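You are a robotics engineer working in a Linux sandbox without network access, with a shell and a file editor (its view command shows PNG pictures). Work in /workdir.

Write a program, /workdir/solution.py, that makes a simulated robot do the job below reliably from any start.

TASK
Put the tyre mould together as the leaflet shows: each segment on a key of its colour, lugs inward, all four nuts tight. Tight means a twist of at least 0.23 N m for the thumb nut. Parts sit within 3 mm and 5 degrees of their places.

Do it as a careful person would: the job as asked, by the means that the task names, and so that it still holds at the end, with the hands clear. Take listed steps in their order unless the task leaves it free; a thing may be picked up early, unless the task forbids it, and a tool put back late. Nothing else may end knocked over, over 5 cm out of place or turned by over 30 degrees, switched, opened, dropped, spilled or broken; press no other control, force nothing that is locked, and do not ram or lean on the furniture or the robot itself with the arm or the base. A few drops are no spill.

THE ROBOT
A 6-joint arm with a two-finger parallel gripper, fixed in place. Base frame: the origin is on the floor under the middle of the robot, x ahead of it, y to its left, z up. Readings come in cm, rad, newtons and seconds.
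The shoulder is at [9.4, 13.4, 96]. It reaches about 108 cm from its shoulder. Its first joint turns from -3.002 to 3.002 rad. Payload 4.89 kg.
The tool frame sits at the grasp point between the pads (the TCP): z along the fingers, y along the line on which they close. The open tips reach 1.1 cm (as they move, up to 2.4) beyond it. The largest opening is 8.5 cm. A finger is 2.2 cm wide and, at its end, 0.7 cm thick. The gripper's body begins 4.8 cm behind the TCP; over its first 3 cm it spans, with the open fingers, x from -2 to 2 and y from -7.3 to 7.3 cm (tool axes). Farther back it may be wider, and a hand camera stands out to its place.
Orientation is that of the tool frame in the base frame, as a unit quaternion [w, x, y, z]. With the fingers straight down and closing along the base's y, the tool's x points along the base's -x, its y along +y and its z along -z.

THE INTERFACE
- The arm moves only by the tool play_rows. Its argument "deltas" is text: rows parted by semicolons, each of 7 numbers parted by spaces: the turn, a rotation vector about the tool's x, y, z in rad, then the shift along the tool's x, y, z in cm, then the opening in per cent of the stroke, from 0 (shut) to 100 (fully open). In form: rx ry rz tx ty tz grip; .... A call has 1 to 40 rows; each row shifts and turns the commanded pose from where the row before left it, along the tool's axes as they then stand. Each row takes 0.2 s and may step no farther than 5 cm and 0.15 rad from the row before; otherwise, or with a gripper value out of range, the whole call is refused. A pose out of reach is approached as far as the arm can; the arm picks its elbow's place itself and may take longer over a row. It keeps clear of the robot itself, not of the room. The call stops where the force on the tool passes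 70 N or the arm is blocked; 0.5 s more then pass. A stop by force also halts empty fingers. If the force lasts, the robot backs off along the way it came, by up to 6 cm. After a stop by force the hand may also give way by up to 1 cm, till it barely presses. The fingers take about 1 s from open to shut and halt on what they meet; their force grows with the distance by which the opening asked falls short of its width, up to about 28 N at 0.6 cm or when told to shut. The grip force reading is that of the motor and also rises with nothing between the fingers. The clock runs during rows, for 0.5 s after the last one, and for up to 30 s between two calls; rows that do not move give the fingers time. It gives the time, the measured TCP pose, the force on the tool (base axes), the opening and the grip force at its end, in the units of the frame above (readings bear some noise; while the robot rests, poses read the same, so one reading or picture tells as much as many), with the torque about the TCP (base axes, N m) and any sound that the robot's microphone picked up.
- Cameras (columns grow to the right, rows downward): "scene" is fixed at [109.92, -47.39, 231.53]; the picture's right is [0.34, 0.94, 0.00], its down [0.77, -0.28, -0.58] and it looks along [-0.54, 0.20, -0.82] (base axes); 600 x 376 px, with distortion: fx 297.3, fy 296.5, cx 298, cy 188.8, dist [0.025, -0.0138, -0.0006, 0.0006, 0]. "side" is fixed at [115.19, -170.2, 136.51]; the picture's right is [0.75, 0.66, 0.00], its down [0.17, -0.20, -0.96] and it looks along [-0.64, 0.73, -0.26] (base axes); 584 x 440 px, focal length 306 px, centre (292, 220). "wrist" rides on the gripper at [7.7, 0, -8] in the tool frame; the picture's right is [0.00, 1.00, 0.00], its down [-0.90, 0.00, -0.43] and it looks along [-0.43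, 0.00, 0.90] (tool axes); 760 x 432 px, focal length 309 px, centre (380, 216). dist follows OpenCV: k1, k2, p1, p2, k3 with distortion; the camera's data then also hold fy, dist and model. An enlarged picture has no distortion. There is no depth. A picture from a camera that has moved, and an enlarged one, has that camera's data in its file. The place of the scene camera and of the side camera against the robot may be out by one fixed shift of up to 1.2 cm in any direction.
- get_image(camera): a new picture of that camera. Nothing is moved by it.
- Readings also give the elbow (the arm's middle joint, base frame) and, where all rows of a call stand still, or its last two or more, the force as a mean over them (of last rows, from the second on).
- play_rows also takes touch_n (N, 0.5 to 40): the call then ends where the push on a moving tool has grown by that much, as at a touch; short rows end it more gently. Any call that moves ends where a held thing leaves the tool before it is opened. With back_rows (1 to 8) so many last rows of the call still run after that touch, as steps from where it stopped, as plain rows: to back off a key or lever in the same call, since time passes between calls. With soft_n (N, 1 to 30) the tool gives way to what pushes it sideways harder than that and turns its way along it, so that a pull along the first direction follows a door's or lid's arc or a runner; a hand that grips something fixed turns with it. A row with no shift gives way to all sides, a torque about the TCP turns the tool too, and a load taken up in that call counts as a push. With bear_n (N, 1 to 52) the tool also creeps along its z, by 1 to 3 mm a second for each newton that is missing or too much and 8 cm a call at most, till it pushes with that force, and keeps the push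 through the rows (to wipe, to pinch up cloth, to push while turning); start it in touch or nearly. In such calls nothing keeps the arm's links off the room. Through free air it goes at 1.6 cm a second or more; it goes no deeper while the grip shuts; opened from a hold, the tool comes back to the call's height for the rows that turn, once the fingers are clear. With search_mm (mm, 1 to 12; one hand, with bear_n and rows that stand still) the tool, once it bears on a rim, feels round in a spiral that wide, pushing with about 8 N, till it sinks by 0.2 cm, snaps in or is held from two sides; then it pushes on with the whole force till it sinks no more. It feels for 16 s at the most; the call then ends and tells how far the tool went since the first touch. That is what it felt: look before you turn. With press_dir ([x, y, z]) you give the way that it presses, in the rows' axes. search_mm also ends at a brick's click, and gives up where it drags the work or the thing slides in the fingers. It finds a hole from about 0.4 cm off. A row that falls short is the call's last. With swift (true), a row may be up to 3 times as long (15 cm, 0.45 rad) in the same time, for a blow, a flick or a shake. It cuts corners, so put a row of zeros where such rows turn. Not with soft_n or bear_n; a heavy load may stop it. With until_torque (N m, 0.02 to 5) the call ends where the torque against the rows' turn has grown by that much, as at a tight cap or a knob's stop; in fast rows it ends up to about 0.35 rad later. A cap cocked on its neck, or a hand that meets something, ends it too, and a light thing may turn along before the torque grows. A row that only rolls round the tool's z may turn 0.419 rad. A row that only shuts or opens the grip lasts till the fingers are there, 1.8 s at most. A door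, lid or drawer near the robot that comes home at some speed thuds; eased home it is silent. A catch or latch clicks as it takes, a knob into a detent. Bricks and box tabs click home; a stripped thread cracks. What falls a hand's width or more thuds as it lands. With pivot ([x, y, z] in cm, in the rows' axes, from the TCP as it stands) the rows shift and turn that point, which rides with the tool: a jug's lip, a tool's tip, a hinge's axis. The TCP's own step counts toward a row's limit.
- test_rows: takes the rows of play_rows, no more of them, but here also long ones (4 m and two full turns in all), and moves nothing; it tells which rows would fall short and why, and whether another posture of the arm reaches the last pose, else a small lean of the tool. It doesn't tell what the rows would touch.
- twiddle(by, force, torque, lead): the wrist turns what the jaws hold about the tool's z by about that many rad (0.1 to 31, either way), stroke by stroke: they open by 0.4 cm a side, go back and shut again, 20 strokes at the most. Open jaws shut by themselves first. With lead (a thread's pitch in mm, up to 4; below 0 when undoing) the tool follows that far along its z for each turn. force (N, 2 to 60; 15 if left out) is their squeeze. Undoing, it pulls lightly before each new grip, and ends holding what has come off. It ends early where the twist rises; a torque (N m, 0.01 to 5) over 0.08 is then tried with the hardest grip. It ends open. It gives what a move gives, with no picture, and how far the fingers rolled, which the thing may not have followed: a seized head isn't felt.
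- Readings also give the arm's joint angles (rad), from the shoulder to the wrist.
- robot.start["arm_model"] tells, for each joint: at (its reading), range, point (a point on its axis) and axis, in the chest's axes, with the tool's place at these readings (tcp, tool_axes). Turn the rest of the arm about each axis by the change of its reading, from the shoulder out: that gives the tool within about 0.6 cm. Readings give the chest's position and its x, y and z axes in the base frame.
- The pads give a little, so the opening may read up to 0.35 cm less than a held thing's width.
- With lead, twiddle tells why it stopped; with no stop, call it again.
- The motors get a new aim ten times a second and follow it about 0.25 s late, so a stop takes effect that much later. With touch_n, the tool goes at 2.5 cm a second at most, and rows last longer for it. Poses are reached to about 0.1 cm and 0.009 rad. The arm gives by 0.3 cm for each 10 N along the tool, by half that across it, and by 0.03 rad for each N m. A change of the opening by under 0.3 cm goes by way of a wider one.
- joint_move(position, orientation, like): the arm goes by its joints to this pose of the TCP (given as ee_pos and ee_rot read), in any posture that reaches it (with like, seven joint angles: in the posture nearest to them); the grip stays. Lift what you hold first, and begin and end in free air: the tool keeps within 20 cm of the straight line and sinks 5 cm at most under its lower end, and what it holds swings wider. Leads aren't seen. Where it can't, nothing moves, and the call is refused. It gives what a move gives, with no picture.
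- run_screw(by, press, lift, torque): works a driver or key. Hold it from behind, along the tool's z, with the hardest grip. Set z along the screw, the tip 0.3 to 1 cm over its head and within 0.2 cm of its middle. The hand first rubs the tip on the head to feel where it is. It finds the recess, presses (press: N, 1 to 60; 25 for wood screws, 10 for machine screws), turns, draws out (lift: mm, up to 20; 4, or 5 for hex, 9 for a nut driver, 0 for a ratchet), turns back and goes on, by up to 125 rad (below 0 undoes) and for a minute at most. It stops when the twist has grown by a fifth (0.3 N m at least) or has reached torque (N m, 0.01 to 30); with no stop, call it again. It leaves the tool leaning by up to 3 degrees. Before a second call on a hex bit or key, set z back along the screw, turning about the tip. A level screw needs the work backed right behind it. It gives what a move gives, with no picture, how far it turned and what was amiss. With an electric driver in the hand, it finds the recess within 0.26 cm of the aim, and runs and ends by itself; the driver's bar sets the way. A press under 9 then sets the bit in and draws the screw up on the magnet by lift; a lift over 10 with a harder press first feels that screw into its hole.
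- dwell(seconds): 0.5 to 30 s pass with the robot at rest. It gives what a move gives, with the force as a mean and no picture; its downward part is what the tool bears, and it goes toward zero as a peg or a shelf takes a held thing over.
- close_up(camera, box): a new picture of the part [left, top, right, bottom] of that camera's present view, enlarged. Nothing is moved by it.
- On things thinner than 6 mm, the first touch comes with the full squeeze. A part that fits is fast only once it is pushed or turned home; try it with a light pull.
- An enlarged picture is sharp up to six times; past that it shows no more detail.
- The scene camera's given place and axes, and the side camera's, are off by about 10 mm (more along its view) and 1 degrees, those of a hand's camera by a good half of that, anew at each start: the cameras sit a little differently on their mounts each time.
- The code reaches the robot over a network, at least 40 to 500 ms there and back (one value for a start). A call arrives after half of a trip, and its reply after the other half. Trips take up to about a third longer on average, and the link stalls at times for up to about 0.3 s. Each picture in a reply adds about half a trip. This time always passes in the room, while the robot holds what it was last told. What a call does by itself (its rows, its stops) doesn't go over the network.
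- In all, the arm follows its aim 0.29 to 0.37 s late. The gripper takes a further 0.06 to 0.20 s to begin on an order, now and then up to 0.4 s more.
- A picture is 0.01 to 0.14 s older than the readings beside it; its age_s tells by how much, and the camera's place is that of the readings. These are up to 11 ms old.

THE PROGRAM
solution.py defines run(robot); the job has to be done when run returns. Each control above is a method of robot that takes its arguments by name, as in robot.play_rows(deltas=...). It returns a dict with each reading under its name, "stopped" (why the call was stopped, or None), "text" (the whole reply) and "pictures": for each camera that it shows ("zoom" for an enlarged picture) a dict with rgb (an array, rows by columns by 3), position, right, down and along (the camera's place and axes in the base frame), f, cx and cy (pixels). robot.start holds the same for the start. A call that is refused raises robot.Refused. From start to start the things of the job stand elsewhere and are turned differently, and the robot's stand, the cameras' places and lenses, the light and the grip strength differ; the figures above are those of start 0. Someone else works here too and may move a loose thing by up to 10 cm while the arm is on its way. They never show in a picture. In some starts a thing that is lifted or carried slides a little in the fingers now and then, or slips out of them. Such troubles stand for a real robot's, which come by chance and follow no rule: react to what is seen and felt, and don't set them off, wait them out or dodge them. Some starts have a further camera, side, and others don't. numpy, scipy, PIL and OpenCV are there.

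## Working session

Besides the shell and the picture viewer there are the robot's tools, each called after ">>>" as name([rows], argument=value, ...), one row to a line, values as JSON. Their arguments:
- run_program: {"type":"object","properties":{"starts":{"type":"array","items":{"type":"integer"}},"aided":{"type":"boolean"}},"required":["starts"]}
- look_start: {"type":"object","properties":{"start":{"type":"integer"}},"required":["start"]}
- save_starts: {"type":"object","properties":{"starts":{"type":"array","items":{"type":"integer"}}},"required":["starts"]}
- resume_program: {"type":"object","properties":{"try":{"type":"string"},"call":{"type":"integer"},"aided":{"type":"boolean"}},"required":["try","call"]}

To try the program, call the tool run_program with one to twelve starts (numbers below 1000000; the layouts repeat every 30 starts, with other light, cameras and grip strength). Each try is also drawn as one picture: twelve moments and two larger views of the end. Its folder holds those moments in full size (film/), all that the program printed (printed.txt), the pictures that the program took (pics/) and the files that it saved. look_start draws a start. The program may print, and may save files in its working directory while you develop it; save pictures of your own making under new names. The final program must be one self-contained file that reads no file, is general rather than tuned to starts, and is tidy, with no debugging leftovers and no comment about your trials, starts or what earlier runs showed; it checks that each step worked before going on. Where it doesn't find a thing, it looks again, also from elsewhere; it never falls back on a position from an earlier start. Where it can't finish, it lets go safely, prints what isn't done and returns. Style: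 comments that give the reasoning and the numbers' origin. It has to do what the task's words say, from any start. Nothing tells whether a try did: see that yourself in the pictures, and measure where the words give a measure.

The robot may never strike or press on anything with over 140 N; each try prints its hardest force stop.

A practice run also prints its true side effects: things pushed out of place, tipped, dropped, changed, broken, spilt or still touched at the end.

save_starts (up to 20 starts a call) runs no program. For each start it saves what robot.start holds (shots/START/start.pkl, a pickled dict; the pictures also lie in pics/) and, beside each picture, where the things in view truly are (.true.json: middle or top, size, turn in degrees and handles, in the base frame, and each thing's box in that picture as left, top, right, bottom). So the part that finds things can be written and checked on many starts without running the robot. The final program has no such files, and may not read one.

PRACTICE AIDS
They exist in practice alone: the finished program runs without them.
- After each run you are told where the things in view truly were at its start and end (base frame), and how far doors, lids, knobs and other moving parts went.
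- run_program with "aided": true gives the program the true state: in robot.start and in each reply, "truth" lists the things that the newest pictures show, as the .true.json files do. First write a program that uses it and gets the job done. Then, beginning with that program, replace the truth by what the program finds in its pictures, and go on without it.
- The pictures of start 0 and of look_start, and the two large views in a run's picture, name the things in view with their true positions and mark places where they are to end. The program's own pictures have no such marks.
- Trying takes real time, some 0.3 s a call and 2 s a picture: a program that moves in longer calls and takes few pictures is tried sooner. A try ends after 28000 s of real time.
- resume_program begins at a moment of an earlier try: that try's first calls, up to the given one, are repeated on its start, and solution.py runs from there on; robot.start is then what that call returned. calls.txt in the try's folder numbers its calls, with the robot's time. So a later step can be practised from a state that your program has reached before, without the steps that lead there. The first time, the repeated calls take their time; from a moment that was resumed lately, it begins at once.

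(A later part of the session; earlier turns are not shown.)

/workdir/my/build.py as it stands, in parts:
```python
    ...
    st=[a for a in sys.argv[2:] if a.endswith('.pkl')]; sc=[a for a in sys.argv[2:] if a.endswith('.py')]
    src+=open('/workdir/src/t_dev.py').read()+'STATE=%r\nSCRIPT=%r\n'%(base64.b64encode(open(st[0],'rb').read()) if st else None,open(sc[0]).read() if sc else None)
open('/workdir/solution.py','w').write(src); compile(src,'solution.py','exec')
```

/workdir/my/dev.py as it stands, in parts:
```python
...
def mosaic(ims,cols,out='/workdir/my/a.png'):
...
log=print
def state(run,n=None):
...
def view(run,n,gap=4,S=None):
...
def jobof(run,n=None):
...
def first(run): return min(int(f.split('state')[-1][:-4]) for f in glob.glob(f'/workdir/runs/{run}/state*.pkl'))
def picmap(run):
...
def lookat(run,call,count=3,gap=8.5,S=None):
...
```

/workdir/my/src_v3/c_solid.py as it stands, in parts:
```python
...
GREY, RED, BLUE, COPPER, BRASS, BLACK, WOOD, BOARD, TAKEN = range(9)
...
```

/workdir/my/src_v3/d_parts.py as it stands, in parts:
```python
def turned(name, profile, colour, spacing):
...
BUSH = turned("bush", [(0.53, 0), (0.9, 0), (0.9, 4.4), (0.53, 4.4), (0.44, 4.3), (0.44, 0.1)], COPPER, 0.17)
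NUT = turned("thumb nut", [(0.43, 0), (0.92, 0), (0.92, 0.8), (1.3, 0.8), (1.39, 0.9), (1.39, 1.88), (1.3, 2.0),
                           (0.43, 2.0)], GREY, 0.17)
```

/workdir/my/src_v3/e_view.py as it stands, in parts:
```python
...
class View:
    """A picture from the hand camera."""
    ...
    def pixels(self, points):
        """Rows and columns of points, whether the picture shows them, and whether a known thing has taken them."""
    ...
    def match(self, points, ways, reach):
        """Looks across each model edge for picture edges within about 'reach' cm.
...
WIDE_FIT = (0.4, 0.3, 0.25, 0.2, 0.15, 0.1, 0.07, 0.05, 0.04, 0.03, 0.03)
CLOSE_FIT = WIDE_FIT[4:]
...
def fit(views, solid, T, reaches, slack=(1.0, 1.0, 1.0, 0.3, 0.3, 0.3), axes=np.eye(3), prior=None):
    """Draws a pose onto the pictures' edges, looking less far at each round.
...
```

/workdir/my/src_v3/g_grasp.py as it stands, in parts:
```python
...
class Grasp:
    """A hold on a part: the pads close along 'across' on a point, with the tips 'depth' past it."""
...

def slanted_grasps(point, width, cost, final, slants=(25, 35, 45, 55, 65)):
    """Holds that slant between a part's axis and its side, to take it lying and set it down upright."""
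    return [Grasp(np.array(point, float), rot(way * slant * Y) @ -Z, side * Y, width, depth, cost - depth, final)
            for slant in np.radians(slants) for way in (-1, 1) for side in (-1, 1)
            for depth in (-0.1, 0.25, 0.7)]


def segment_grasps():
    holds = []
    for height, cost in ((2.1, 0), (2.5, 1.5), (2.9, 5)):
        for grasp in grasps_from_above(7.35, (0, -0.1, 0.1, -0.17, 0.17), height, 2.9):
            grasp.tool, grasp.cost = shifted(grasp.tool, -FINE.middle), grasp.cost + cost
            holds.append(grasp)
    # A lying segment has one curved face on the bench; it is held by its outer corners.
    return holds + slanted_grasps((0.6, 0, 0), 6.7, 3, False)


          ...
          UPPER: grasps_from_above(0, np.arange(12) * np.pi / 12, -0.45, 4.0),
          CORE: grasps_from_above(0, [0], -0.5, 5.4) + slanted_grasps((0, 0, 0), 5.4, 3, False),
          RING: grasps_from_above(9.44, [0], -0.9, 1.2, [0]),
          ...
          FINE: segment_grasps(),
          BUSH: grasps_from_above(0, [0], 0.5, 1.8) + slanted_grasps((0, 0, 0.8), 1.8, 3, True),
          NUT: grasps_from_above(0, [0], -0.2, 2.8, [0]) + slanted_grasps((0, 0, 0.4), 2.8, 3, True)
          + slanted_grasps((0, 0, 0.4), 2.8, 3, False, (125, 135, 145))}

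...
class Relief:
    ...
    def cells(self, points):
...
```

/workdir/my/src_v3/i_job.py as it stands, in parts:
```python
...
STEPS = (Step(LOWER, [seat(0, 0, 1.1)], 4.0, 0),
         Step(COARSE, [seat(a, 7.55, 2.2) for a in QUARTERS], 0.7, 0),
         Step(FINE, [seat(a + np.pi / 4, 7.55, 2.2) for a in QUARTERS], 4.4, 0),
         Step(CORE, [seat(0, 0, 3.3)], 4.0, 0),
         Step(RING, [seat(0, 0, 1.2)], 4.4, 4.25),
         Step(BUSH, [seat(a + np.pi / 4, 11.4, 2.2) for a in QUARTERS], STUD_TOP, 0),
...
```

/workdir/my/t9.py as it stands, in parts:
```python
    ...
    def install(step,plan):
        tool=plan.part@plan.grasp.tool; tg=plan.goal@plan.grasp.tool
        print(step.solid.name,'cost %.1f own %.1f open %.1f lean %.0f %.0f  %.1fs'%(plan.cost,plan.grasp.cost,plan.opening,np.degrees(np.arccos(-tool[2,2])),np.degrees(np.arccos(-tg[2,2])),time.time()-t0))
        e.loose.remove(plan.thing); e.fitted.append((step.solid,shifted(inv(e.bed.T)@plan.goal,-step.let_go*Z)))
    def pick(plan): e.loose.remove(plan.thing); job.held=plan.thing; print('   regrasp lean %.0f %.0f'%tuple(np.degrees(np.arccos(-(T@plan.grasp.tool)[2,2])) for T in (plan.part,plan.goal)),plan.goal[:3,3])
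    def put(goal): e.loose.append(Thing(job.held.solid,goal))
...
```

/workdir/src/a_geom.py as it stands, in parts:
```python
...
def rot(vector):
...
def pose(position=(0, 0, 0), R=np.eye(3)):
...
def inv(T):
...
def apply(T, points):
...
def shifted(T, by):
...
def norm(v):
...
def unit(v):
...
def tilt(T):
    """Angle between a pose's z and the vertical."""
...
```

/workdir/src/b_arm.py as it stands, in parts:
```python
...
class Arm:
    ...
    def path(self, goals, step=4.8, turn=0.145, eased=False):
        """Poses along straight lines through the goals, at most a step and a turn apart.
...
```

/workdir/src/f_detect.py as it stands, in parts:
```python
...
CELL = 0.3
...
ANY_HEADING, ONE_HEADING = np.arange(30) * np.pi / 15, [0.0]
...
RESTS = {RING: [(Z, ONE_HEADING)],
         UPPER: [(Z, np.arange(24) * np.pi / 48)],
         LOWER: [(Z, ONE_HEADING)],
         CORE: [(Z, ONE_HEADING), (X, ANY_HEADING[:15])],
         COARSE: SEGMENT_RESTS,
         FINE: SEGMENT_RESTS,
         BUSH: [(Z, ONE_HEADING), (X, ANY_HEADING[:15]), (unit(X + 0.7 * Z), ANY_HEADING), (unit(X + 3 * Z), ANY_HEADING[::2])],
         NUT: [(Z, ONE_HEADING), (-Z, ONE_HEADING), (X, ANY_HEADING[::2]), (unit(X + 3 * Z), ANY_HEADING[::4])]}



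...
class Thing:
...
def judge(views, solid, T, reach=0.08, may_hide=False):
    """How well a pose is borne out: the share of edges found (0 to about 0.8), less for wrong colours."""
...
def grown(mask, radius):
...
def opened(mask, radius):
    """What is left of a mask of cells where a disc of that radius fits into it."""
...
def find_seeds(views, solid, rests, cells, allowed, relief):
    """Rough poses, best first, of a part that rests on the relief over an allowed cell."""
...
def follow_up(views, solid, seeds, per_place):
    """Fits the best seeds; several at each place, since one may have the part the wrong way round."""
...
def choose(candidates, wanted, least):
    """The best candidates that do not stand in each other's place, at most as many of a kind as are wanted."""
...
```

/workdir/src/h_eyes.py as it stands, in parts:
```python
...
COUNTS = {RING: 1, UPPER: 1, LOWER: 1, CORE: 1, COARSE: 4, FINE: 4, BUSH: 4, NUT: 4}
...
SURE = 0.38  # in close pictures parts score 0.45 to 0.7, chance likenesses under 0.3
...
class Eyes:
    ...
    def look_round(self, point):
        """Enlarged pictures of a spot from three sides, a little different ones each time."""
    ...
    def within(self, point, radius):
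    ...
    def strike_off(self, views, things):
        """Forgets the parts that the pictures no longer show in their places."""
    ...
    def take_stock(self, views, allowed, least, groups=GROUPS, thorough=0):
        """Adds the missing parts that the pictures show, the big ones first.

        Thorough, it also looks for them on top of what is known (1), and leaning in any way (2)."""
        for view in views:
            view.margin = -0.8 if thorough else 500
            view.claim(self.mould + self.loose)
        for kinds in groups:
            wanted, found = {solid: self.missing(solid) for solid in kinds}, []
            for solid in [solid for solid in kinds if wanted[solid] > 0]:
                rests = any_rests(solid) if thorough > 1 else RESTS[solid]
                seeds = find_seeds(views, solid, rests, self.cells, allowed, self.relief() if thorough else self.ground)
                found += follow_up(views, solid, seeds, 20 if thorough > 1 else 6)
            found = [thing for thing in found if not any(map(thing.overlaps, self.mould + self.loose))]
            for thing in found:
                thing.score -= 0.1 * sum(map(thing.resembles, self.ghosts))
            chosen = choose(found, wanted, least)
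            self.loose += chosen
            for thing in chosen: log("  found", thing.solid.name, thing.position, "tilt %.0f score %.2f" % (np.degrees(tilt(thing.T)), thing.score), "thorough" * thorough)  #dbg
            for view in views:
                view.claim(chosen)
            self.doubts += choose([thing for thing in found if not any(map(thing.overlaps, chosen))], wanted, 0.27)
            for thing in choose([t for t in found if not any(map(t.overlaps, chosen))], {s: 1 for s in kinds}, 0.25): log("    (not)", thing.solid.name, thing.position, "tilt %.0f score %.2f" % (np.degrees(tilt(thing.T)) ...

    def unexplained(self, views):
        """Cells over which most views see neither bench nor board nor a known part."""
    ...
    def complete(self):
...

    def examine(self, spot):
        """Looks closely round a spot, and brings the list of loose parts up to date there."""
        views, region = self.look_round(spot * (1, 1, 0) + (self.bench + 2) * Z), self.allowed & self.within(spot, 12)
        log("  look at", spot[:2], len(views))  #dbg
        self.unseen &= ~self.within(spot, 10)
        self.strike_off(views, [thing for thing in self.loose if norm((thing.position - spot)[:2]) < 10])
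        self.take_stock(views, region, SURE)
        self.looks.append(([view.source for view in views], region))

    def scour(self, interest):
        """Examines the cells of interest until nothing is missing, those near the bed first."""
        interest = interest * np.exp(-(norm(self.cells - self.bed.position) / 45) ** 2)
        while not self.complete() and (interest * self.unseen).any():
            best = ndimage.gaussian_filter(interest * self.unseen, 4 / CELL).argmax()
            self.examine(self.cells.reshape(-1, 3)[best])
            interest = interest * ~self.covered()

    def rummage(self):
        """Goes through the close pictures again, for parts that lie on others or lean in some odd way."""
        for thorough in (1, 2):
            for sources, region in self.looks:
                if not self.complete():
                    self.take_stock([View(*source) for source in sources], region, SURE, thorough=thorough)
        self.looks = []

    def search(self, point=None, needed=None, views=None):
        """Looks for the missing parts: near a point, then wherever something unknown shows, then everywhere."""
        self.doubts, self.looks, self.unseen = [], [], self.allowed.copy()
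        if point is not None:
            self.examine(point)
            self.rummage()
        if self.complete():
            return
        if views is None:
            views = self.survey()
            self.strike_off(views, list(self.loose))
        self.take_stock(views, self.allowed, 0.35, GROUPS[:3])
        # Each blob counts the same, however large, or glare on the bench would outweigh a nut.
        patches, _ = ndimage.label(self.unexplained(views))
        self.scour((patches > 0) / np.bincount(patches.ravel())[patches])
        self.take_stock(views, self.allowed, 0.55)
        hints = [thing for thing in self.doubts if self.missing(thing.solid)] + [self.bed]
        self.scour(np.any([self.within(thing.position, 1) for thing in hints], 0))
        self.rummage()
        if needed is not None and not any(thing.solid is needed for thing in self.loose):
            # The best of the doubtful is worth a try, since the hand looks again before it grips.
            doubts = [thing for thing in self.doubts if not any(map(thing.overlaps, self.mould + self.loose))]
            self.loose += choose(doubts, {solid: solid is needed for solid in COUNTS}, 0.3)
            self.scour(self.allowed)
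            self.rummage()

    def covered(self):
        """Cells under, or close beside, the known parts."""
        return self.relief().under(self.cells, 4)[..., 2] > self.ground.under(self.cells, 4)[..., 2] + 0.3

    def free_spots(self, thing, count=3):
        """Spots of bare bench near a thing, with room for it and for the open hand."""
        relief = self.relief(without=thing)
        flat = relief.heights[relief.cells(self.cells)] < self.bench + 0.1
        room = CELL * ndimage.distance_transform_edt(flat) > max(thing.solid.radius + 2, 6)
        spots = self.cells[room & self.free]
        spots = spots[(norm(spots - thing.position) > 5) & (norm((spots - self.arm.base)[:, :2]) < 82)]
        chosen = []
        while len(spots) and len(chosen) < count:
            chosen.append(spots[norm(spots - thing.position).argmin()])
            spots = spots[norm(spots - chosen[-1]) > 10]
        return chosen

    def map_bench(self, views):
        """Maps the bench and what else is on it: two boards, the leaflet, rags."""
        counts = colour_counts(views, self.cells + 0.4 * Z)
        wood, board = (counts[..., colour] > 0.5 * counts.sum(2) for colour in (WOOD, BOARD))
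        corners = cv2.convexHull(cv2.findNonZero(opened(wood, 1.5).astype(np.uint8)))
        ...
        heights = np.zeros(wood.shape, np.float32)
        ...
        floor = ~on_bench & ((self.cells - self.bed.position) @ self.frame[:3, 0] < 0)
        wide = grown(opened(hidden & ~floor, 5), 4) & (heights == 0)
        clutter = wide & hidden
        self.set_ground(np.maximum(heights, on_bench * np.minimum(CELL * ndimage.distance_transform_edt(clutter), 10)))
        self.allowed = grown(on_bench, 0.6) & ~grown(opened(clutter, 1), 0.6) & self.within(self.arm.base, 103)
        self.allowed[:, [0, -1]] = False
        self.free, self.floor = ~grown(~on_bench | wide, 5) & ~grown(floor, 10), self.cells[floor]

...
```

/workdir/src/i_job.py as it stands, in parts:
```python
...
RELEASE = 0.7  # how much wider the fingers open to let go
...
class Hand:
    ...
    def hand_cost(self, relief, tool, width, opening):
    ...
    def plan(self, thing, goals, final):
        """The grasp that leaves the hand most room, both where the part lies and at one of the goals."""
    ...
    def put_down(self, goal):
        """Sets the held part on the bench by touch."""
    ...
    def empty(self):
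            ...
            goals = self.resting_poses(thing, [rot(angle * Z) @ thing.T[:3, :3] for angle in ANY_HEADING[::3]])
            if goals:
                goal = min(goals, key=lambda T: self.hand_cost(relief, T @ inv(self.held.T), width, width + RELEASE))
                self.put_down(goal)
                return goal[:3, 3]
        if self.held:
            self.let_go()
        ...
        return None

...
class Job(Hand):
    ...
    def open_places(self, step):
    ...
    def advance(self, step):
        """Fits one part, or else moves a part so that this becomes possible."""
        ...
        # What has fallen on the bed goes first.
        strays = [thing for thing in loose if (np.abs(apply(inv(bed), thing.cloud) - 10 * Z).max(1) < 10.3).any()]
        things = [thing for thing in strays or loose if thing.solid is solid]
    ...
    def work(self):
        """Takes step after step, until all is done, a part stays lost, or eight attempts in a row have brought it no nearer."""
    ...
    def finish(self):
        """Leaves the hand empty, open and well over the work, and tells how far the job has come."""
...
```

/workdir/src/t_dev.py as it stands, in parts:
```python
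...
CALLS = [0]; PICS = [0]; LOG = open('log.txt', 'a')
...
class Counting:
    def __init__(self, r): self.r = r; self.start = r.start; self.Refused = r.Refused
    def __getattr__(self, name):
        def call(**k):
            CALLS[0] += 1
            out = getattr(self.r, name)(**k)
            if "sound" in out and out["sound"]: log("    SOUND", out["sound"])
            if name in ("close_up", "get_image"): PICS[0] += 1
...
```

View /workdir/my/a.png

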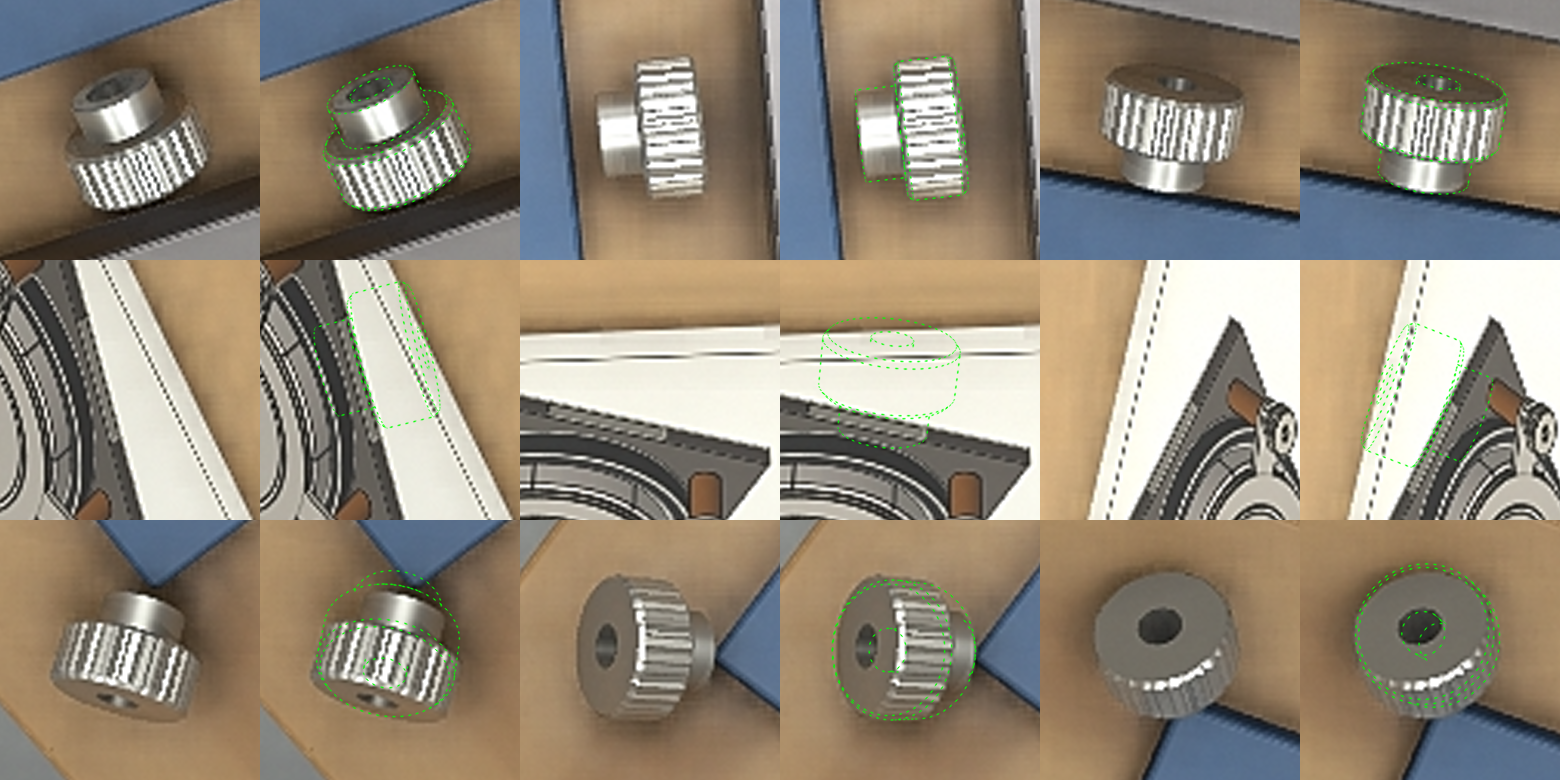

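```bash
cd /workdir; cat > my/t19.py <<'E'
exec(open('/workdir/my/dev.py').read())
run='015_start28'; job=jobof(run,181); e=job.eyes; S=state(run,181)
RESTS[NUT]=[(Z, ONE_HEADING), (-Z, ONE_HEADING), (X, ANY_HEADING[::2]), (unit(X+0.58*Z), ANY_HEADING[::2]),(unit(X + 3 * Z), ANY_HEADING[::4])]
ex=[]
for call,p in ((44,(54.04,36.64,75.4)),(86,(65.2,.8,75))):
    V=lookat(run,call,S=S)
    seeds=find_seeds(V,NUT,RESTS[NUT],e.cells,e.within(np.array(p),2),e.ground); F=sorted(follow_up(V,NUT,seeds,6),key=lambda t:-t.score)
    print([(round(float(t.score),2),round(np.degrees(tilt(t.T)))) for t in F[:5]],F[0].position); ex.append((V,F[0].T))
import re
L=open(f'runs/{run}/log.txt').read().splitlines()
for l in L:
    g=re.match(r'#(\d+)\s+found thumb nut \[(.*?)\] tilt (\d+)',l)
    if g and int(g[3])<10 and len(ex)<4:
        V=lookat(run,int(g[1]),S=S); T=fit(V,NUT,pose(np.array(g[2].split(),float)),WIDE_FIT)[0]; ex.append((V,T)); print(l)
def make(p):
    rn,rh,h0,c1,c2,rb=p
    return turned('n',[(rb,0),(rn,0),(rn,h0)]+([(rh-c1,h0),(rh,h0+c1)] if c1>0 else [(rh,h0)])+([(rh,2-c2),(rh-c2,2)] if c2>0 else [(rh,2)])+[(rb,2)],GREY,0.17)
def sc(p):
    s=make(p); o=[]
    for V,T in ex:
        T2,_=fit(V,s,T,CLOSE_FIT); o.append(judge(V,s,T2))
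    return np.array(o)
p=[.92,1.39,.8,.1,.1,.43]; print(p,sc(p))
for rnd in range(2):
  for k,vals in enumerate(((.82,.86,.9),(1.3,1.33,1.36,1.39),(.75,.8,.85,.9),(0,.06,.1,.15),(0,.06,.1,.15),(.36,.4,.43,.47))):
    r=[(sc(p[:k]+[v]+p[k+1:]),v) for v in vals]; b=max(r,key=lambda x:x[0].mean()); p[k]=b[1]
    if rnd: print(k,[(v,s.round(2)) for s,v in r])
print(p,sc(p))
E
python3 my/t19.py
```

```text
[(0.37, 90), (0.28, 90), (0.24, 34), (0.2, 8), (0.2, 172)] [54.039 36.665 75.476]
[(0.42, 59), (0.27, 28), (0.25, 6), (0.22, 174), (0.19, 62)] [65.197  0.819 75.293]
#50   found thumb nut [40.72 32.64 75.03] tilt 1 score 0.62 
#50   found thumb nut [46.49 22.32 75.81] tilt 2 score 0.57 
[0.92, 1.39, 0.8, 0.1, 0.1, 0.43] [0.383 0.406 0.607 0.574]
0 [(0.82, array([0.4 , 0.44, 0.67, 0.64])), (0.86, array([0.41, 0.43, 0.67, 0.64])), (0.9, array([0.39, 0.43, 0.67, 0.63]))]
1 [(1.3, array([0.43, 0.42, 0.61, 0.6 ])), (1.33, array([0.41, 0.43, 0.66, 0.63])), (1.36, array([0.4 , 0.44, 0.67, 0.64])), (1.39, array([0.4 , 0.42, 0.62, 0.61]))]
2 [(0.75, array([0.4 , 0.44, 0.67, 0.64])), (0.8, array([0.41, 0.44, 0.67, 0.64])), (0.85, array([0.41, 0.43, 0.67, 0.63])), (0.9, array([0.39, 0.42, 0.67, 0.63]))]
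3 [(0, array([0.43, 0.44, 0.67, 0.64])), (0.06, array([0.44, 0.44, 0.67, 0.64])), (0.1, array([0.41, 0.44, 0.67, 0.64])), (0.15, array([0.4 , 0.43, 0.67, 0.64]))]
4 [(0, array([0.39, 0.44, 0.61, 0.59])), (0.06, array([0.44, 0.44, 0.67, 0.64])), (0.1, array([0.39, 0.44, 0.62, 0.58])), (0.15, array([0.39, 0.42, 0.54, 0.51]))]
5 [(0.36, array([0.43, 0.44, 0.65, 0.63])), (0.4, array([0.44, 0.44, 0.67, 0.64])), (0.43, array([0.43, 0.43, 0.67, 0.64])), (0.47, array([0.43, 0.42, 0.64, 0.62]))]
[0.82, 1.36, 0.8, 0.06, 0.06, 0.4] [0.435 0.444 0.668 0.642]
```

```bash
cd /workdir; python3 - <<'E'
def sub(f,a,b,n=1):
    s=open(f).read(); assert s.count(a)>=1,(f,a); open(f,'w').write(s.replace(a,b) if n==0 else s.replace(a,b,n))
sub('src/d_parts.py','''NUT = turned("thumb nut", [(0.43, 0), (0.92, 0), (0.92, 0.8), (1.3, 0.8), (1.39, 0.9), (1.39, 1.88), (1.3, 2.0),
                           (0.43, 2.0)], GREY, 0.17)''','''NUT = turned("thumb nut", [(0.4, 0), (0.85, 0), (0.85, 0.8), (1.3, 0.8), (1.36, 0.86), (1.36, 1.94), (1.3, 2.0),
                           (0.4, 2.0)], GREY, 0.17)''')
sub('src/f_detect.py','''(X, ANY_HEADING[::2]), (unit(X + 3 * Z), ANY_HEADING[::4])]}

''','''(X, ANY_HEADING[::2]), (unit(X + 0.62 * Z), ANY_HEADING[::2]),
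               (unit(X + 3 * Z), ANY_HEADING[::4])]}
''')
f='src/g_grasp.py'
sub(f,'''def slanted_grasps(point, width, cost, final, slants=(25, 35, 45, 55, 65)):
    """Holds that slant between a part's axis and its side, to take it lying and set it down upright."""
    return [Grasp(np.array(point, float), rot(way * slant * Y) @ -Z, side * Y, width, depth, cost - depth, final)
            for slant in np.radians(slants) for way in (-1, 1) for side in (-1, 1)
            for depth in (-0.1, 0.25, 0.7)]''','''def slanted_grasps(point, width, exact, slants=(25, 35, 45, 55, 65, 80, 90, 100)):
    """Holds that slant between a part's axis and its side, to take it lying and set it down upright.

    Those from the side or beyond only serve to get it out of a corner."""
    return [Grasp(np.array(point, float), rot(way * np.radians(slant) * Y) @ -Z, side * Y, width, depth, 3 - depth,
                  exact and slant < 70)
            for slant in slants for way in (-1, 1) for side in (-1, 1) for depth in (-0.1, 0.25, 0.7)]''')
sub(f,'slanted_grasps((0.6, 0, 0), 6.7, 3, False)','slanted_grasps((0.6, 0, 0), 6.7, False)')
sub(f,'slanted_grasps((0, 0, 0), 5.4, 3, False)','slanted_grasps((0, 0, 0), 5.4, False)')
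sub(f,'slanted_grasps((0, 0, 0.8), 1.8, 3, True)','slanted_grasps((0, 0, 0.8), 1.8, True)')
sub(f,'''slanted_grasps((0, 0, 0.4), 2.8, 3, True)
          + slanted_grasps((0, 0, 0.4), 2.8, 3, False, (125, 135, 145))}''','''slanted_grasps((0, 0, 0.4), 2.8, True)
          + slanted_grasps((0, 0, 0.4), 2.8, False, (115, 125, 135, 145))}''')
E
cat > my/t20.py <<'E'
exec(open('/workdir/my/dev.py').read())
run='015_start28'; job=jobof(run,181); e=job.eyes
e.fitted=[(s.solid,p) for s in STEPS[:-1] for p in s.places]
e.loose=[t for t in e.loose if t.solid is NUT and tilt(t.T)<0.2]
S=state(run,181)
for call,p in ((44,(54.04,36.64,75.4)),(86,(65.2,.8,75))):
    V=lookat(run,call,S=S)
    seeds=find_seeds(V,NUT,RESTS[NUT],e.cells,e.within(np.array(p),2),e.ground); F=sorted(follow_up(V,NUT,seeds,6),key=lambda t:-t.score); e.loose.append(F[0]); print(F[0].position,F[0].score,apply(inv(e.bed.T),F[0].position),e.bed.T[:3,:3].T@F[0].T[:3,2])
def install(step,plan):
    tool=plan.part@plan.grasp.tool; tg=plan.goal@plan.grasp.tool
    print(step.solid.name,plan.thing.position,'cost %.1f own %.1f open %.1f lean %.0f %.0f  %.1fs'%(plan.cost,plan.grasp.cost,plan.opening,np.degrees(np.arccos(-tool[2,2])),np.degrees(np.arccos(-tg[2,2])),time.time()-t0))
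    e.loose.remove(plan.thing); e.fitted.append((step.solid,shifted(inv(e.bed.T)@plan.goal,-step.let_go*Z)))
def pick(plan): e.loose.remove(plan.thing); job.held=plan.thing; print('   regrasp lean %.0f %.0f'%tuple(np.degrees(np.arccos(-(T@plan.grasp.tool)[2,2])) for T in (plan.part,plan.goal)),plan.goal[:3,3])
def put(goal): e.loose.append(Thing(job.held.solid,goal))
job.install=install; job.pick_up=pick; job.put_down=put; job.travel=job.check_hold=lambda *a:0
step=STEPS[-1]
for _ in range(8):
    if not job.open_places(step): break
    t0=time.time()
    try: job.advance(step)
    except Trouble as t: print('TROUBLE',t); break
E
python3 my/t20.py
```

```text
[54.039 36.649 75.468] 0.4152964845569166 [13.243 -2.173 -0.325] [-0.999 -0.039 -0.003]
[65.202  0.823 75.317] 0.4349720061805483 [ 46.854 -18.861  -0.475] [ 0.501 -0.699  0.511]
thumb nut [40.72  32.638 75.031] cost 0.6 own 0.0 open 4.3 lean 1 0  4.0s
thumb nut [46.492 22.317 75.813] cost 1.2 own 0.0 open 4.3 lean 2 0  3.0s
thumb nut [65.202  0.823 75.317] cost 4.0 own 0.0 open 4.3 lean 59 0  2.2s
  aside: thumb nut [0. 0. 1.] cost 79.2
  aside: thumb nut [1. 0. 0.] cost 3.7
   regrasp lean 45 45 [40.317 29.402 75.35 ]
thumb nut [40.317 29.402 75.35 ] cost 4.7 own 2.8 open 4.3 lean 45 45  0.6s
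```

```bash
cd /workdir; cat > my/t21.py <<'E'
exec(open('/workdir/my/dev.py').read())
ims=[]
for run in sys.argv[1:]:
    job=jobof(run,first(run)); e=job.eyes; S=state(run,first(run)); m=picmap(run); cs=[c for c in sorted(m)]
    k=[i for i,c in enumerate(cs) if os.path.exists(f'runs/{run}/pics/{m[c]:03d}_wrist.png')]; k=[i for i in k if i>=5][:8]
    V=[view(run,m[cs[i]],8.5,S) for i in k]; e.loose=[]; e.map_bench(V)
    im=np.zeros((*e.allowed.shape,3),np.float32); n=np.zeros(e.allowed.shape)
    for v in V:
        vv,uu,seen,_=v.pixels(e.cells+0.4*Z); im+=v.rgb[vv,uu]*seen[...,None]; n+=seen
    im=(im/np.maximum(n,1)[...,None]).astype(np.uint8)[:,:,::-1].copy()
    for mask,c in ((e.allowed,(0,255,0)),(e.free,(255,0,0))):
        im[mask&~ndimage.binary_erosion(mask)]=c
    ims.append(cv2.resize(im[::-1,::-1],None,fx=1.6,fy=1.6))
mosaic(ims,2)
E
python3 my/t21.py 015_start28 015_start29 015_start3 015_start6 014_start2 014_start4 >/dev/null
```

```text
(no output)
```

View /workdir/my/a.png

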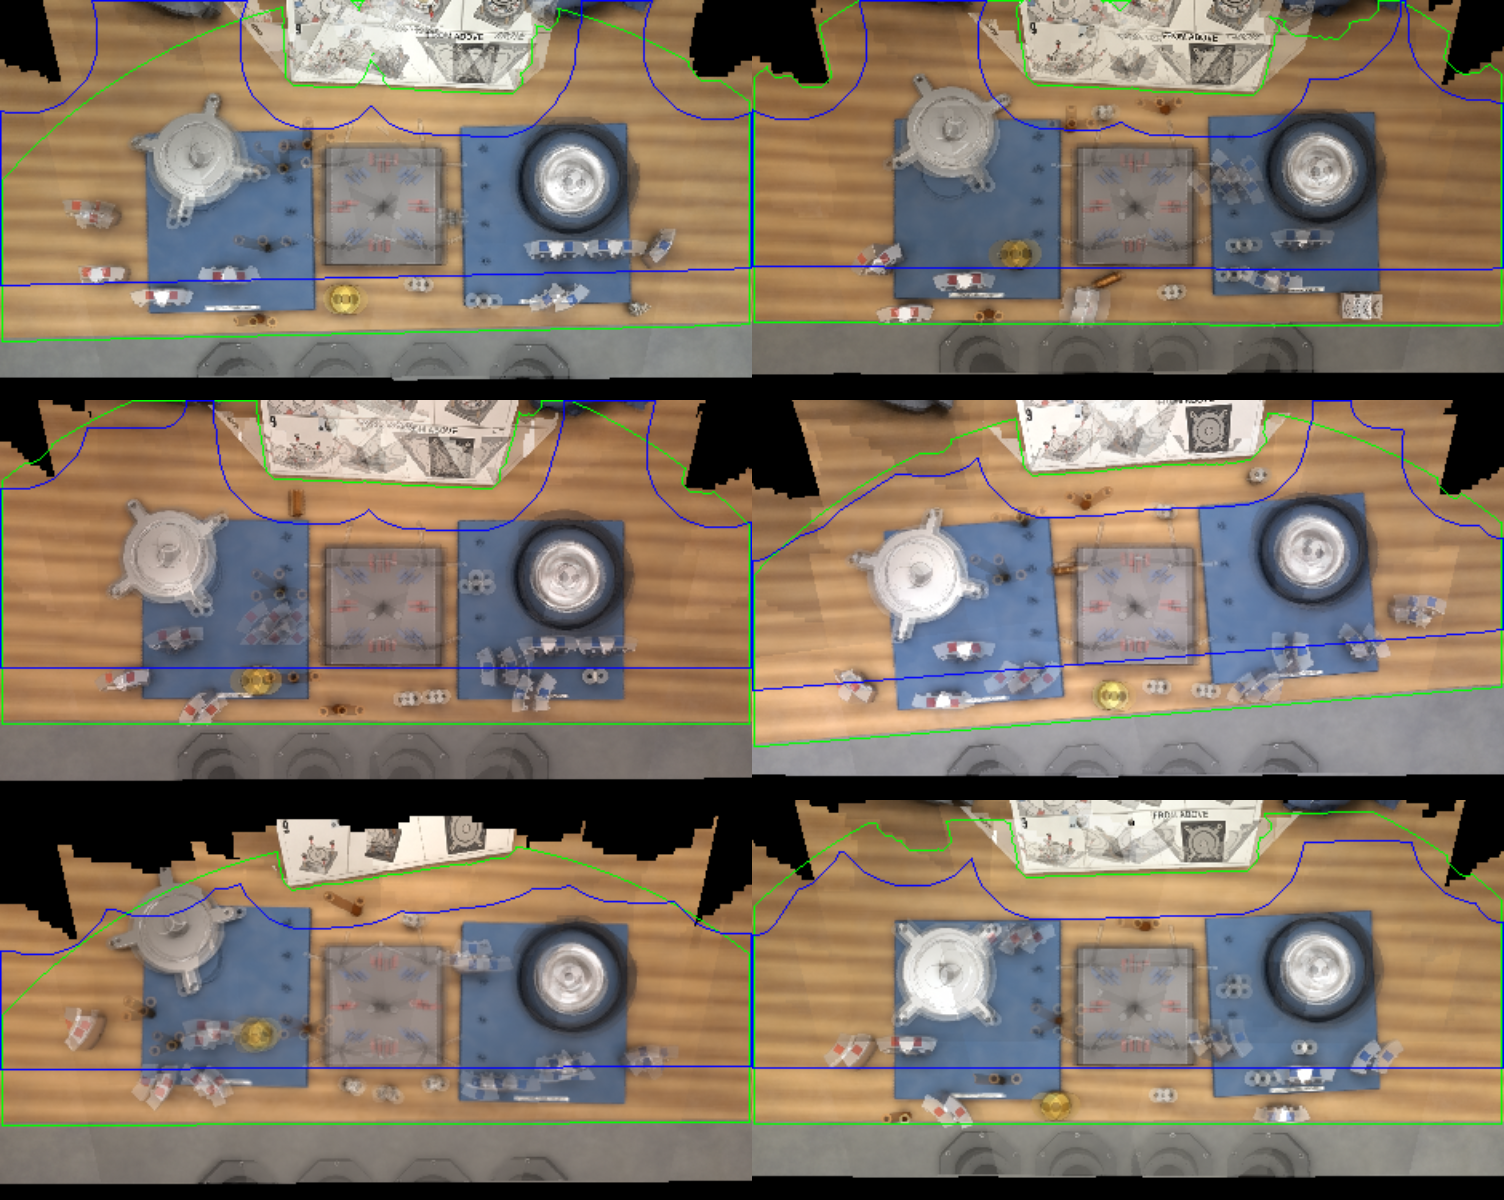

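```bash
cd /workdir; python3 - <<'E'
def sub(f,a,b,n=1):
    s=open(f).read(); assert s.count(a)>=1,(f,a); open(f,'w').write(s.replace(a,b) if n==0 else s.replace(a,b,n))
f='src/h_eyes.py'
sub(f,'''        wide = grown(opened(hidden & ~floor, 5), 4) & (heights == 0)
        clutter = wide & hidden
''','''        core = ~opened(~opened(hidden & ~floor, 5), 8)
        wide = grown(core, 4) & (heights == 0)
        clutter = wide & (hidden | core)
''')
sub(f,'~grown(floor, 10)','~grown(floor, 9)')
sub(f,'''            found = [thing for thing in found if not any(map(thing.overlaps, self.mould + self.loose))]
            for thing in found:''','''            found = [thing for thing in found if (allowed & self.within(thing.position, 0.6)).any()
                     and not any(map(thing.overlaps, self.mould + self.loose))]
            for thing in found:''')
s=open(f).read()
i=s.index('    def examine'); j=s.index('    def scour')
s=s[:i]+'''    def examine(self, spot, suspect=0):
        """Looks closely round a spot, and brings the list of loose parts up to date there.

        What stays unexplained is kept for a second go, and so is everything within 'suspect' of the spot."""
        views, region = self.look_round(spot * (1, 1, 0) + (self.bench + 2) * Z), self.allowed & self.within(spot, 12)
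        log("  look at", spot[:2], len(views))  #dbg
        self.unseen &= ~self.within(spot, 10)
        self.strike_off(views, [thing for thing in self.loose if norm((thing.position - spot)[:2]) < 10])
        self.take_stock(views, region, SURE)
        if not self.complete():
            odd = grown(self.unexplained(views), 2.5) | self.within(spot, suspect)
            self.looks.append(([view.source for view in views], region, region & odd))

'''+s[j:]
s=s.replace('''            for sources, region in self.looks:
                if not self.complete():
                    self.take_stock([View(*source) for source in sources], region, SURE, thorough=thorough)''','''            for sources, *regions in self.looks:
                if not self.complete() and regions[thorough - 1].any():
                    self.take_stock([View(*source) for source in sources], regions[thorough - 1], SURE, thorough=thorough)''')
s=s.replace('''            self.examine(point)
            self.rummage()''','''            self.examine(point, 12)
            self.rummage()''')
i=s.index('        if needed is not None and not any'); j=s.index('    def covered')
s=s[:i]+'''        if needed is not None and not self.has(needed):
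            # The best of the doubtful is worth a try, off the bed, since the hand looks again before it grips.
            doubts = [thing for thing in self.doubts if not self.over_bed(thing)
                      and not any(map(thing.overlaps, self.mould + self.loose))]
            self.loose += choose(doubts, {solid: solid is needed for solid in COUNTS}, 0.3)
        if needed is not None and not self.has(needed):
            self.examine(self.bed.position, 12)
            self.scour(self.allowed)
            self.rummage()
            self.fruitless += not self.has(needed)

    def has(self, solid):
        return any(thing.solid is solid for thing in self.loose)

    def over_bed(self, thing):
        """True if some of a thing is more than 0.7 cm inside the edge of the bed, which is 22 cm square."""
        return (np.abs(apply(inv(self.bed.T), thing.cloud) - 10 * Z).max(1) < 10.3).any()

'''+s[j:]
i=s.index('        room = CELL * ndimage'); j=s.index('        chosen = []\n        while len(spots)')
s=s[:i]+'''        room = CELL * ndimage.distance_transform_edt(flat)
        room *= self.free & self.within(self.arm.base, 85) & ~self.within(thing.position, 5)
        spots = self.cells[room >= min(max(thing.solid.radius + 2, 6), room.max())]
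'''+s[j:]
open(f,'w').write(s)
f='src/i_job.py'
sub(f,'''        strays = [thing for thing in loose if (np.abs(apply(inv(bed), thing.cloud) - 10 * Z).max(1) < 10.3).any()]''','''        strays = list(filter(self.eyes.over_bed, loose))''')
sub(f,'''            if goals:
                goal = min(goals, key=lambda T: self.hand_cost(relief, T @ inv(self.held.T), width, width + RELEASE))
                self.put_down(goal)
                return goal[:3, 3]
''','''            goal = min(goals, key=lambda T: self.hand_cost(relief, T @ inv(self.held.T), width, width + RELEASE))
            self.put_down(goal)
            return goal[:3, 3]
''')
E
python3 my/t21.py 015_start28 014_start2 >/dev/null; python3 my/t20.py; cat my/s_notight.py; python3 my/build.py dev my/s_notight.py
```

```text
[54.039 36.649 75.468] 0.4152964845569166 [13.243 -2.173 -0.325] [-0.999 -0.039 -0.003]
[65.202  0.823 75.317] 0.4349720061805483 [ 46.854 -18.861  -0.475] [ 0.501 -0.699  0.511]
thumb nut [40.72  32.638 75.031] cost 0.6 own 0.0 open 4.3 lean 1 0  3.6s
thumb nut [46.492 22.317 75.813] cost 1.2 own 0.0 open 4.3 lean 2 0  2.7s
thumb nut [65.202  0.823 75.317] cost 4.0 own 0.0 open 4.3 lean 59 0  2.1s
  aside: thumb nut [0. 0. 1.] cost 79.2
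  aside: thumb nut [1. 0. 0.] cost 3.7
   regrasp lean 45 45 [40.741 29.392 75.35 ]
thumb nut [40.741 29.392 75.35 ] cost 5.7 own 2.8 open 4.3 lean 45 45  0.6s
job.to_tighten = []
job.work()
job.finish()
```

View /workdir/my/a.png

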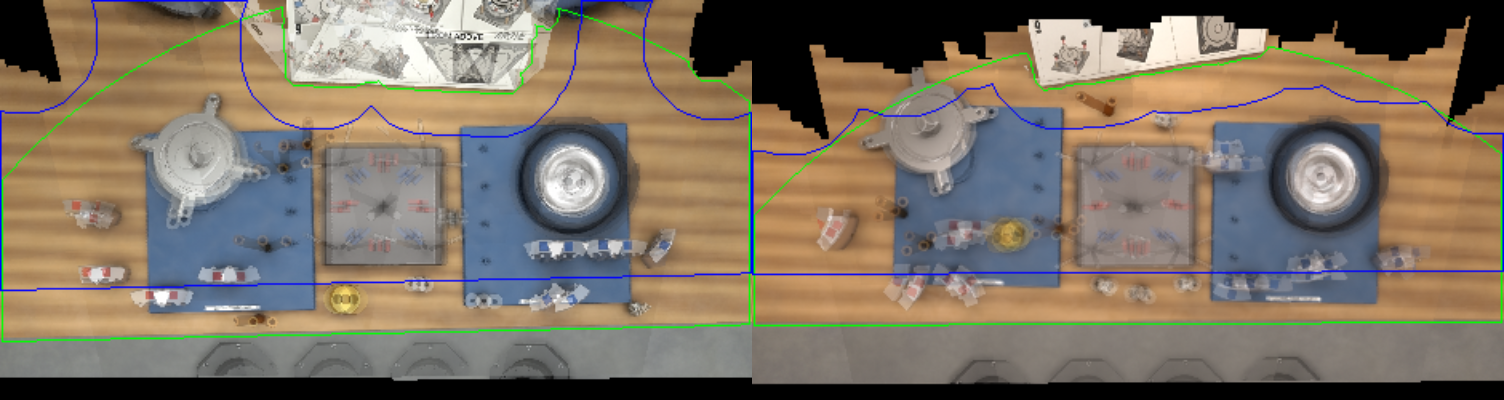

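```bash
cd /workdir; python3 - <<'E'
f='src/t_dev.py'; s=open(f).read()
s=s.replace('''            CALLS[0] += 1
''','''            CALLS[0] += 1
            if time.time() > self.limit: raise TimeoutError("dev limit")
''').replace("self.Refused = r.Refused","self.Refused = r.Refused; self.limit = time.time() + 5400")
open(f,'w').write(s)
E
cat > my/s_notight.py <<'E'
robot.limit = time.time() + 2500
job.to_tighten = []
job.work()
job.finish()
E
python3 my/build.py dev my/s_notight.py
```

```text
(no output)
```

>>> run_program(starts=[28,29,3,6])

```text
start 28: the program ran to its end; ended at 767 s after 526 calls; force stops 0; side effects: none; picture: runs/018_start28/film.png
truly, at the start (base frame, cm): keyed bed middle [46.5, 47.7, 78.4], turned -46.0 degrees; lower sidewall plate middle [74.2, 25.7, 75.9], turned -45.0 degrees; bead core middle [28.9, 41.2, 75.1], turned 0.0 degrees; closing ring middle [74.2, 25.7, 76.0], turned -45.0 degrees; upper sidewall plate middle [29.1, 78.9, 76.7], turned 164.0 degrees; coarse tread segment middle [8.8, 84.2, 76.2], turned -51.0 degrees; fine tread segment middle [61.7, 18.7, 77.0], turned -45.0 degrees; coarse tread segment middle [17.1, 59.4, 77.0], turned 134.0 degrees; fine tread segment middle [68.4, 12.0, 77.0], turned -45.0 degrees; coarse tread segment middle [7.0, 64.7, 77.0], turned -45.0 degrees; fine tread segment middle [56.3, 13.0, 77.0], turned 164.0 degrees; coarse tread segment middle [2.1, 75.3, 76.2], turned -41.0 degrees; fine tread segment middle [75.7, 5.4, 76.2], turned -168.0 degrees; distance bush middle [44.9, 65.8, 77.0], turned 34.0 degrees; distance bush middle [15.3, 50.0, 76.2], turned 59.0 degrees; distance bush middle [26.1, 57.9, 77.0], turned -33.0 degrees
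truly, at the end (base frame, cm): keyed bed middle [46.5, 47.7, 78.4], turned -46.0 degrees; lower sidewall plate middle [46.5, 47.7, 76.9], turned -32.0 degrees; bead core middle [28.9, 41.2, 75.1], turned 0.0 degrees; closing ring middle [74.2, 25.7, 76.0], turned -45.0 degrees; upper sidewall plate middle [29.2, 79.0, 76.7], turned 164.0 degrees; coarse tread segment middle [51.7, 52.7, 78.0], turned -46.0 degrees; fine tread segment middle [61.7, 18.7, 77.0], turned -45.0 degrees; coarse tread segment middle [41.4, 53.0, 78.0], turned 44.0 degrees; fine tread segment middle [68.4, 12.0, 77.0], turned -45.0 degrees; coarse tread segment middle [3.6, 78.8, 75.5], turned 7.0 degrees; fine tread segment middle [56.3, 13.0, 77.0], turned 164.0 degrees; coarse tread segment middle [51.5, 42.5, 78.0], turned -136.0 degrees; distance bush middle [44.9, 65.8, 77.0], turned 34.0 degrees; distance bush middle [15.3, 50.0, 76.2], turned 59.0 degrees; distance bush middle [26.1, 57.9, 77.0], turned -33.0 degrees; distance bush middle [39.2, 65.9, 77.0], turned -46.0 degrees
Trouble: the lower plate slipped out
Trouble: the fingers did not close on the coarse segment
Trouble: the coarse segment slipped out
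Trouble: the coarse segment has slid in the fingers
Trouble: the coarse segment has slid in the fingers
Not done: 1 x coarse segment, 4 x fine segment, 1 x bead core, 1 x closing ring, 4 x bush, 1 x upper plate, 4 x thumb nut, tightening the nuts
real 516 cpu 96 robot 766

start 29: the program ran to its end; ended at 1249 s after 720 calls; force stops 0; side effects: none; picture: runs/018_start29/film.png
truly, at the start (base frame, cm): keyed bed middle [42.4, 35.4, 78.4], turned -45.0 degrees; lower sidewall plate middle [71.7, 16.0, 75.9], turned -43.0 degrees; bead core middle [20.4, 44.1, 75.9], turned 28.0 degrees; closing ring middle [71.7, 16.0, 76.0], turned -43.0 degrees; upper sidewall plate middle [28.0, 69.6, 76.4], turned 121.0 degrees; coarse tread segment middle [2.7, 60.0, 76.9], turned -8.0 degrees; fine tread segment middle [59.3, 8.6, 77.0], turned -43.0 degrees; coarse tread segment middle [-0.7, 50.6, 76.2], turned -43.0 degrees; fine tread segment middle [57.1, 26.8, 77.0], turned -98.0 degrees; coarse tread segment middle [22.5, 28.9, 75.6], turned 33.0 degrees; fine tread segment middle [51.1, 7.2, 77.0], turned 114.0 degrees; coarse tread segment middle [10.2, 47.4, 77.0], turned -45.0 degrees; fine tread segment middle [58.9, -7.0, 75.6], turned 131.0 degrees; distance bush middle [59.4, 44.4, 76.2], turned -19.0 degrees; distance bush middle [29.0, 29.2, 74.8], turned 70.0 degrees; distance bush middle [8.9, 40.5, 76.2], turned -86.0 degrees
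truly, at the end (base frame, cm): keyed bed middle [42.4, 35.4, 78.4], turned -45.0 degrees; lower sidewall plate middle [42.4, 35.4, 76.9], turned -38.0 degrees; bead core middle [42.4, 35.4, 79.1], turned 6.0 degrees; closing ring middle [42.4, 35.4, 77.0], turned -24.0 degrees; upper sidewall plate middle [42.4, 35.4, 81.5], turned 45.0 degrees; coarse tread segment middle [47.5, 30.3, 78.0], turned -135.0 degrees; fine tread segment middle [42.5, 42.5, 78.0], turned 0.0 degrees; coarse tread segment middle [47.6, 40.5, 78.0], turned -45.0 degrees; fine tread segment middle [42.4, 28.2, 78.0], turned 180.0 degrees; coarse tread segment middle [37.4, 30.2, 78.0], turned 135.0 degrees; fine tread segment middle [35.3, 35.3, 78.0], turned 90.0 degrees; coarse tread segment middle [37.3, 40.4, 78.0], turned 45.0 degrees; fine tread segment middle [49.6, 35.4, 78.0], turned -91.0 degrees; distance bush middle [53.8, 35.3, 78.0], turned -22.0 degrees; distance bush middle [42.4, 23.9, 78.0], turned 9.0 degrees; distance bush middle [31.1, 35.3, 78.0], turned -142.0 degrees
Trouble: the coarse segment slipped out
The mould is together, and all four nuts are tight.
real 813 cpu 96 robot 1249

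start 3: the program ran to its end; ended at 946 s after 578 calls; force stops 0; side effects: none; picture: runs/018_start3/film.png
truly, at the start (base frame, cm): keyed bed middle [49.5, 35.4, 78.4], turned -45.0 degrees; lower sidewall plate middle [77.8, 15.1, 75.9], turned -45.0 degrees; bead core middle [23.3, 41.8, 75.9], turned -153.0 degrees; closing ring middle [77.8, 15.1, 76.0], turned -45.0 degrees; upper sidewall plate middle [27.7, 70.4, 76.6], turned 35.0 degrees; coarse tread segment middle [12.8, 45.5, 76.7], turned 5.0 degrees; fine tread segment middle [65.2, 8.1, 77.0], turned -45.0 degrees; coarse tread segment middle [17.8, 56.8, 77.0], turned -28.0 degrees; fine tread segment middle [71.9, 1.4, 77.0], turned -45.0 degrees; coarse tread segment middle [7.0, 57.9, 76.8], turned -30.0 degrees; fine tread segment middle [57.8, 4.1, 77.0], turned 27.0 degrees; coarse tread segment middle [32.9, 46.1, 77.0], turned 0.0 degrees; fine tread segment middle [56.8, 11.3, 77.0], turned -126.0 degrees; distance bush middle [30.0, 27.8, 76.2], turned -3.0 degrees; distance bush middle [51.7, 60.4, 74.8], turned 136.0 degrees; distance bush middle [28.2, 37.4, 77.0], turned -110.0 degrees
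truly, at the end (base frame, cm): keyed bed middle [49.5, 35.4, 78.4], turned -45.0 degrees; lower sidewall plate middle [49.5, 35.4, 76.9], turned -44.0 degrees; bead core middle [49.5, 35.3, 79.1], turned 164.0 degrees; closing ring middle [49.4, 35.5, 77.0], turned -24.0 degrees; upper sidewall plate middle [49.5, 35.3, 81.5], turned -45.0 degrees; coarse tread segment middle [44.4, 30.3, 78.0], turned 135.0 degrees; fine tread segment middle [49.5, 42.5, 78.0], turned 0.0 degrees; coarse tread segment middle [54.6, 40.4, 78.0], turned -45.0 degrees; fine tread segment middle [56.7, 35.3, 78.0], turned -90.0 degrees; coarse tread segment middle [54.5, 30.3, 78.0], turned -135.0 degrees; fine tread segment middle [42.3, 35.3, 78.0], turned 90.0 degrees; coarse tread segment middle [44.4, 40.4, 78.0], turned 45.0 degrees; fine tread segment middle [49.5, 28.2, 78.0], turned -180.0 degrees; distance bush middle [38.1, 35.4, 78.0], turned -7.0 degrees; distance bush middle [60.9, 35.3, 78.0], turned 22.0 degrees; distance bush middle [49.5, 23.9, 78.0], turned -82.0 degrees
The mould is together, and all four nuts are tight.
real 656 cpu 74 robot 946

start 6: the program ran to its end; ended at 1035 s after 622 calls; force stops 0; side effects: none; picture: runs/018_start6/film.png
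truly, at the start (base frame, cm): keyed bed middle [52.4, 44.3, 78.4], turned -140.0 degrees; lower sidewall plate middle [81.3, 25.7, 75.9], turned -45.0 degrees; bead core middle [36.9, 37.0, 75.1], turned 48.0 degrees; closing ring middle [81.3, 25.7, 76.0], turned -45.0 degrees; upper sidewall plate middle [30.7, 78.6, 76.7], turned -109.0 degrees; coarse tread segment middle [8.2, 73.5, 76.2], turned 83.0 degrees; fine tread segment middle [84.2, 5.1, 76.2], turned -63.0 degrees; coarse tread segment middle [25.2, 62.3, 77.0], turned -45.0 degrees; fine tread segment middle [72.9, 8.2, 77.0], turned -105.0 degrees; coarse tread segment middle [16.7, 59.6, 77.0], turned 132.0 degrees; fine tread segment middle [64.2, 16.2, 77.0], turned 50.0 degrees; coarse tread segment middle [29.2, 50.9, 77.0], turned 174.0 degrees; fine tread segment middle [55.7, 17.5, 76.8], turned -8.0 degrees; distance bush middle [49.1, 58.9, 75.7], turned -17.0 degrees; distance bush middle [40.9, 66.1, 77.0], turned -68.0 degrees; distance bush middle [61.0, 63.9, 76.2], turned -126.0 degrees
truly, at the end (base frame, cm): keyed bed middle [52.4, 44.3, 78.4], turned -140.0 degrees; lower sidewall plate middle [52.4, 44.3, 76.9], turned -44.0 degrees; bead core middle [52.4, 44.3, 79.1], turned 43.0 degrees; closing ring middle [52.4, 44.2, 77.0], turned -33.0 degrees; upper sidewall plate middle [52.4, 44.4, 81.5], turned -49.0 degrees; coarse tread segment middle [57.9, 49.0, 78.0], turned -50.0 degrees; fine tread segment middle [45.3, 44.9, 78.0], turned 86.0 degrees; fine tread segment middle [53.0, 51.4, 78.0], turned -4.0 degrees; coarse tread segment middle [57.1, 38.9, 78.0], turned -140.0 degrees; fine tread segment middle [51.8, 37.2, 78.0], turned 176.0 degrees; coarse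 tread segment middle [46.9, 39.6, 78.0], turned 131.0 degrees; fine tread segment middle [59.5, 43.7, 78.0], turned -94.0 degrees; distance bush middle [53.3, 55.7, 78.0], turned -87.0 degrees; distance bush middle [63.8, 43.5, 78.0], turned -57.0 degrees; thumb nut middle [63.8, 43.4, 82.6], turned -103.0 degrees; thumb nut middle [51.5, 33.0, 82.6], turned -3.0 degrees
Trouble: the coarse segment is not where it was
The mould is together, and all four nuts are tight.
real 727 cpu 96 robot 1035
```

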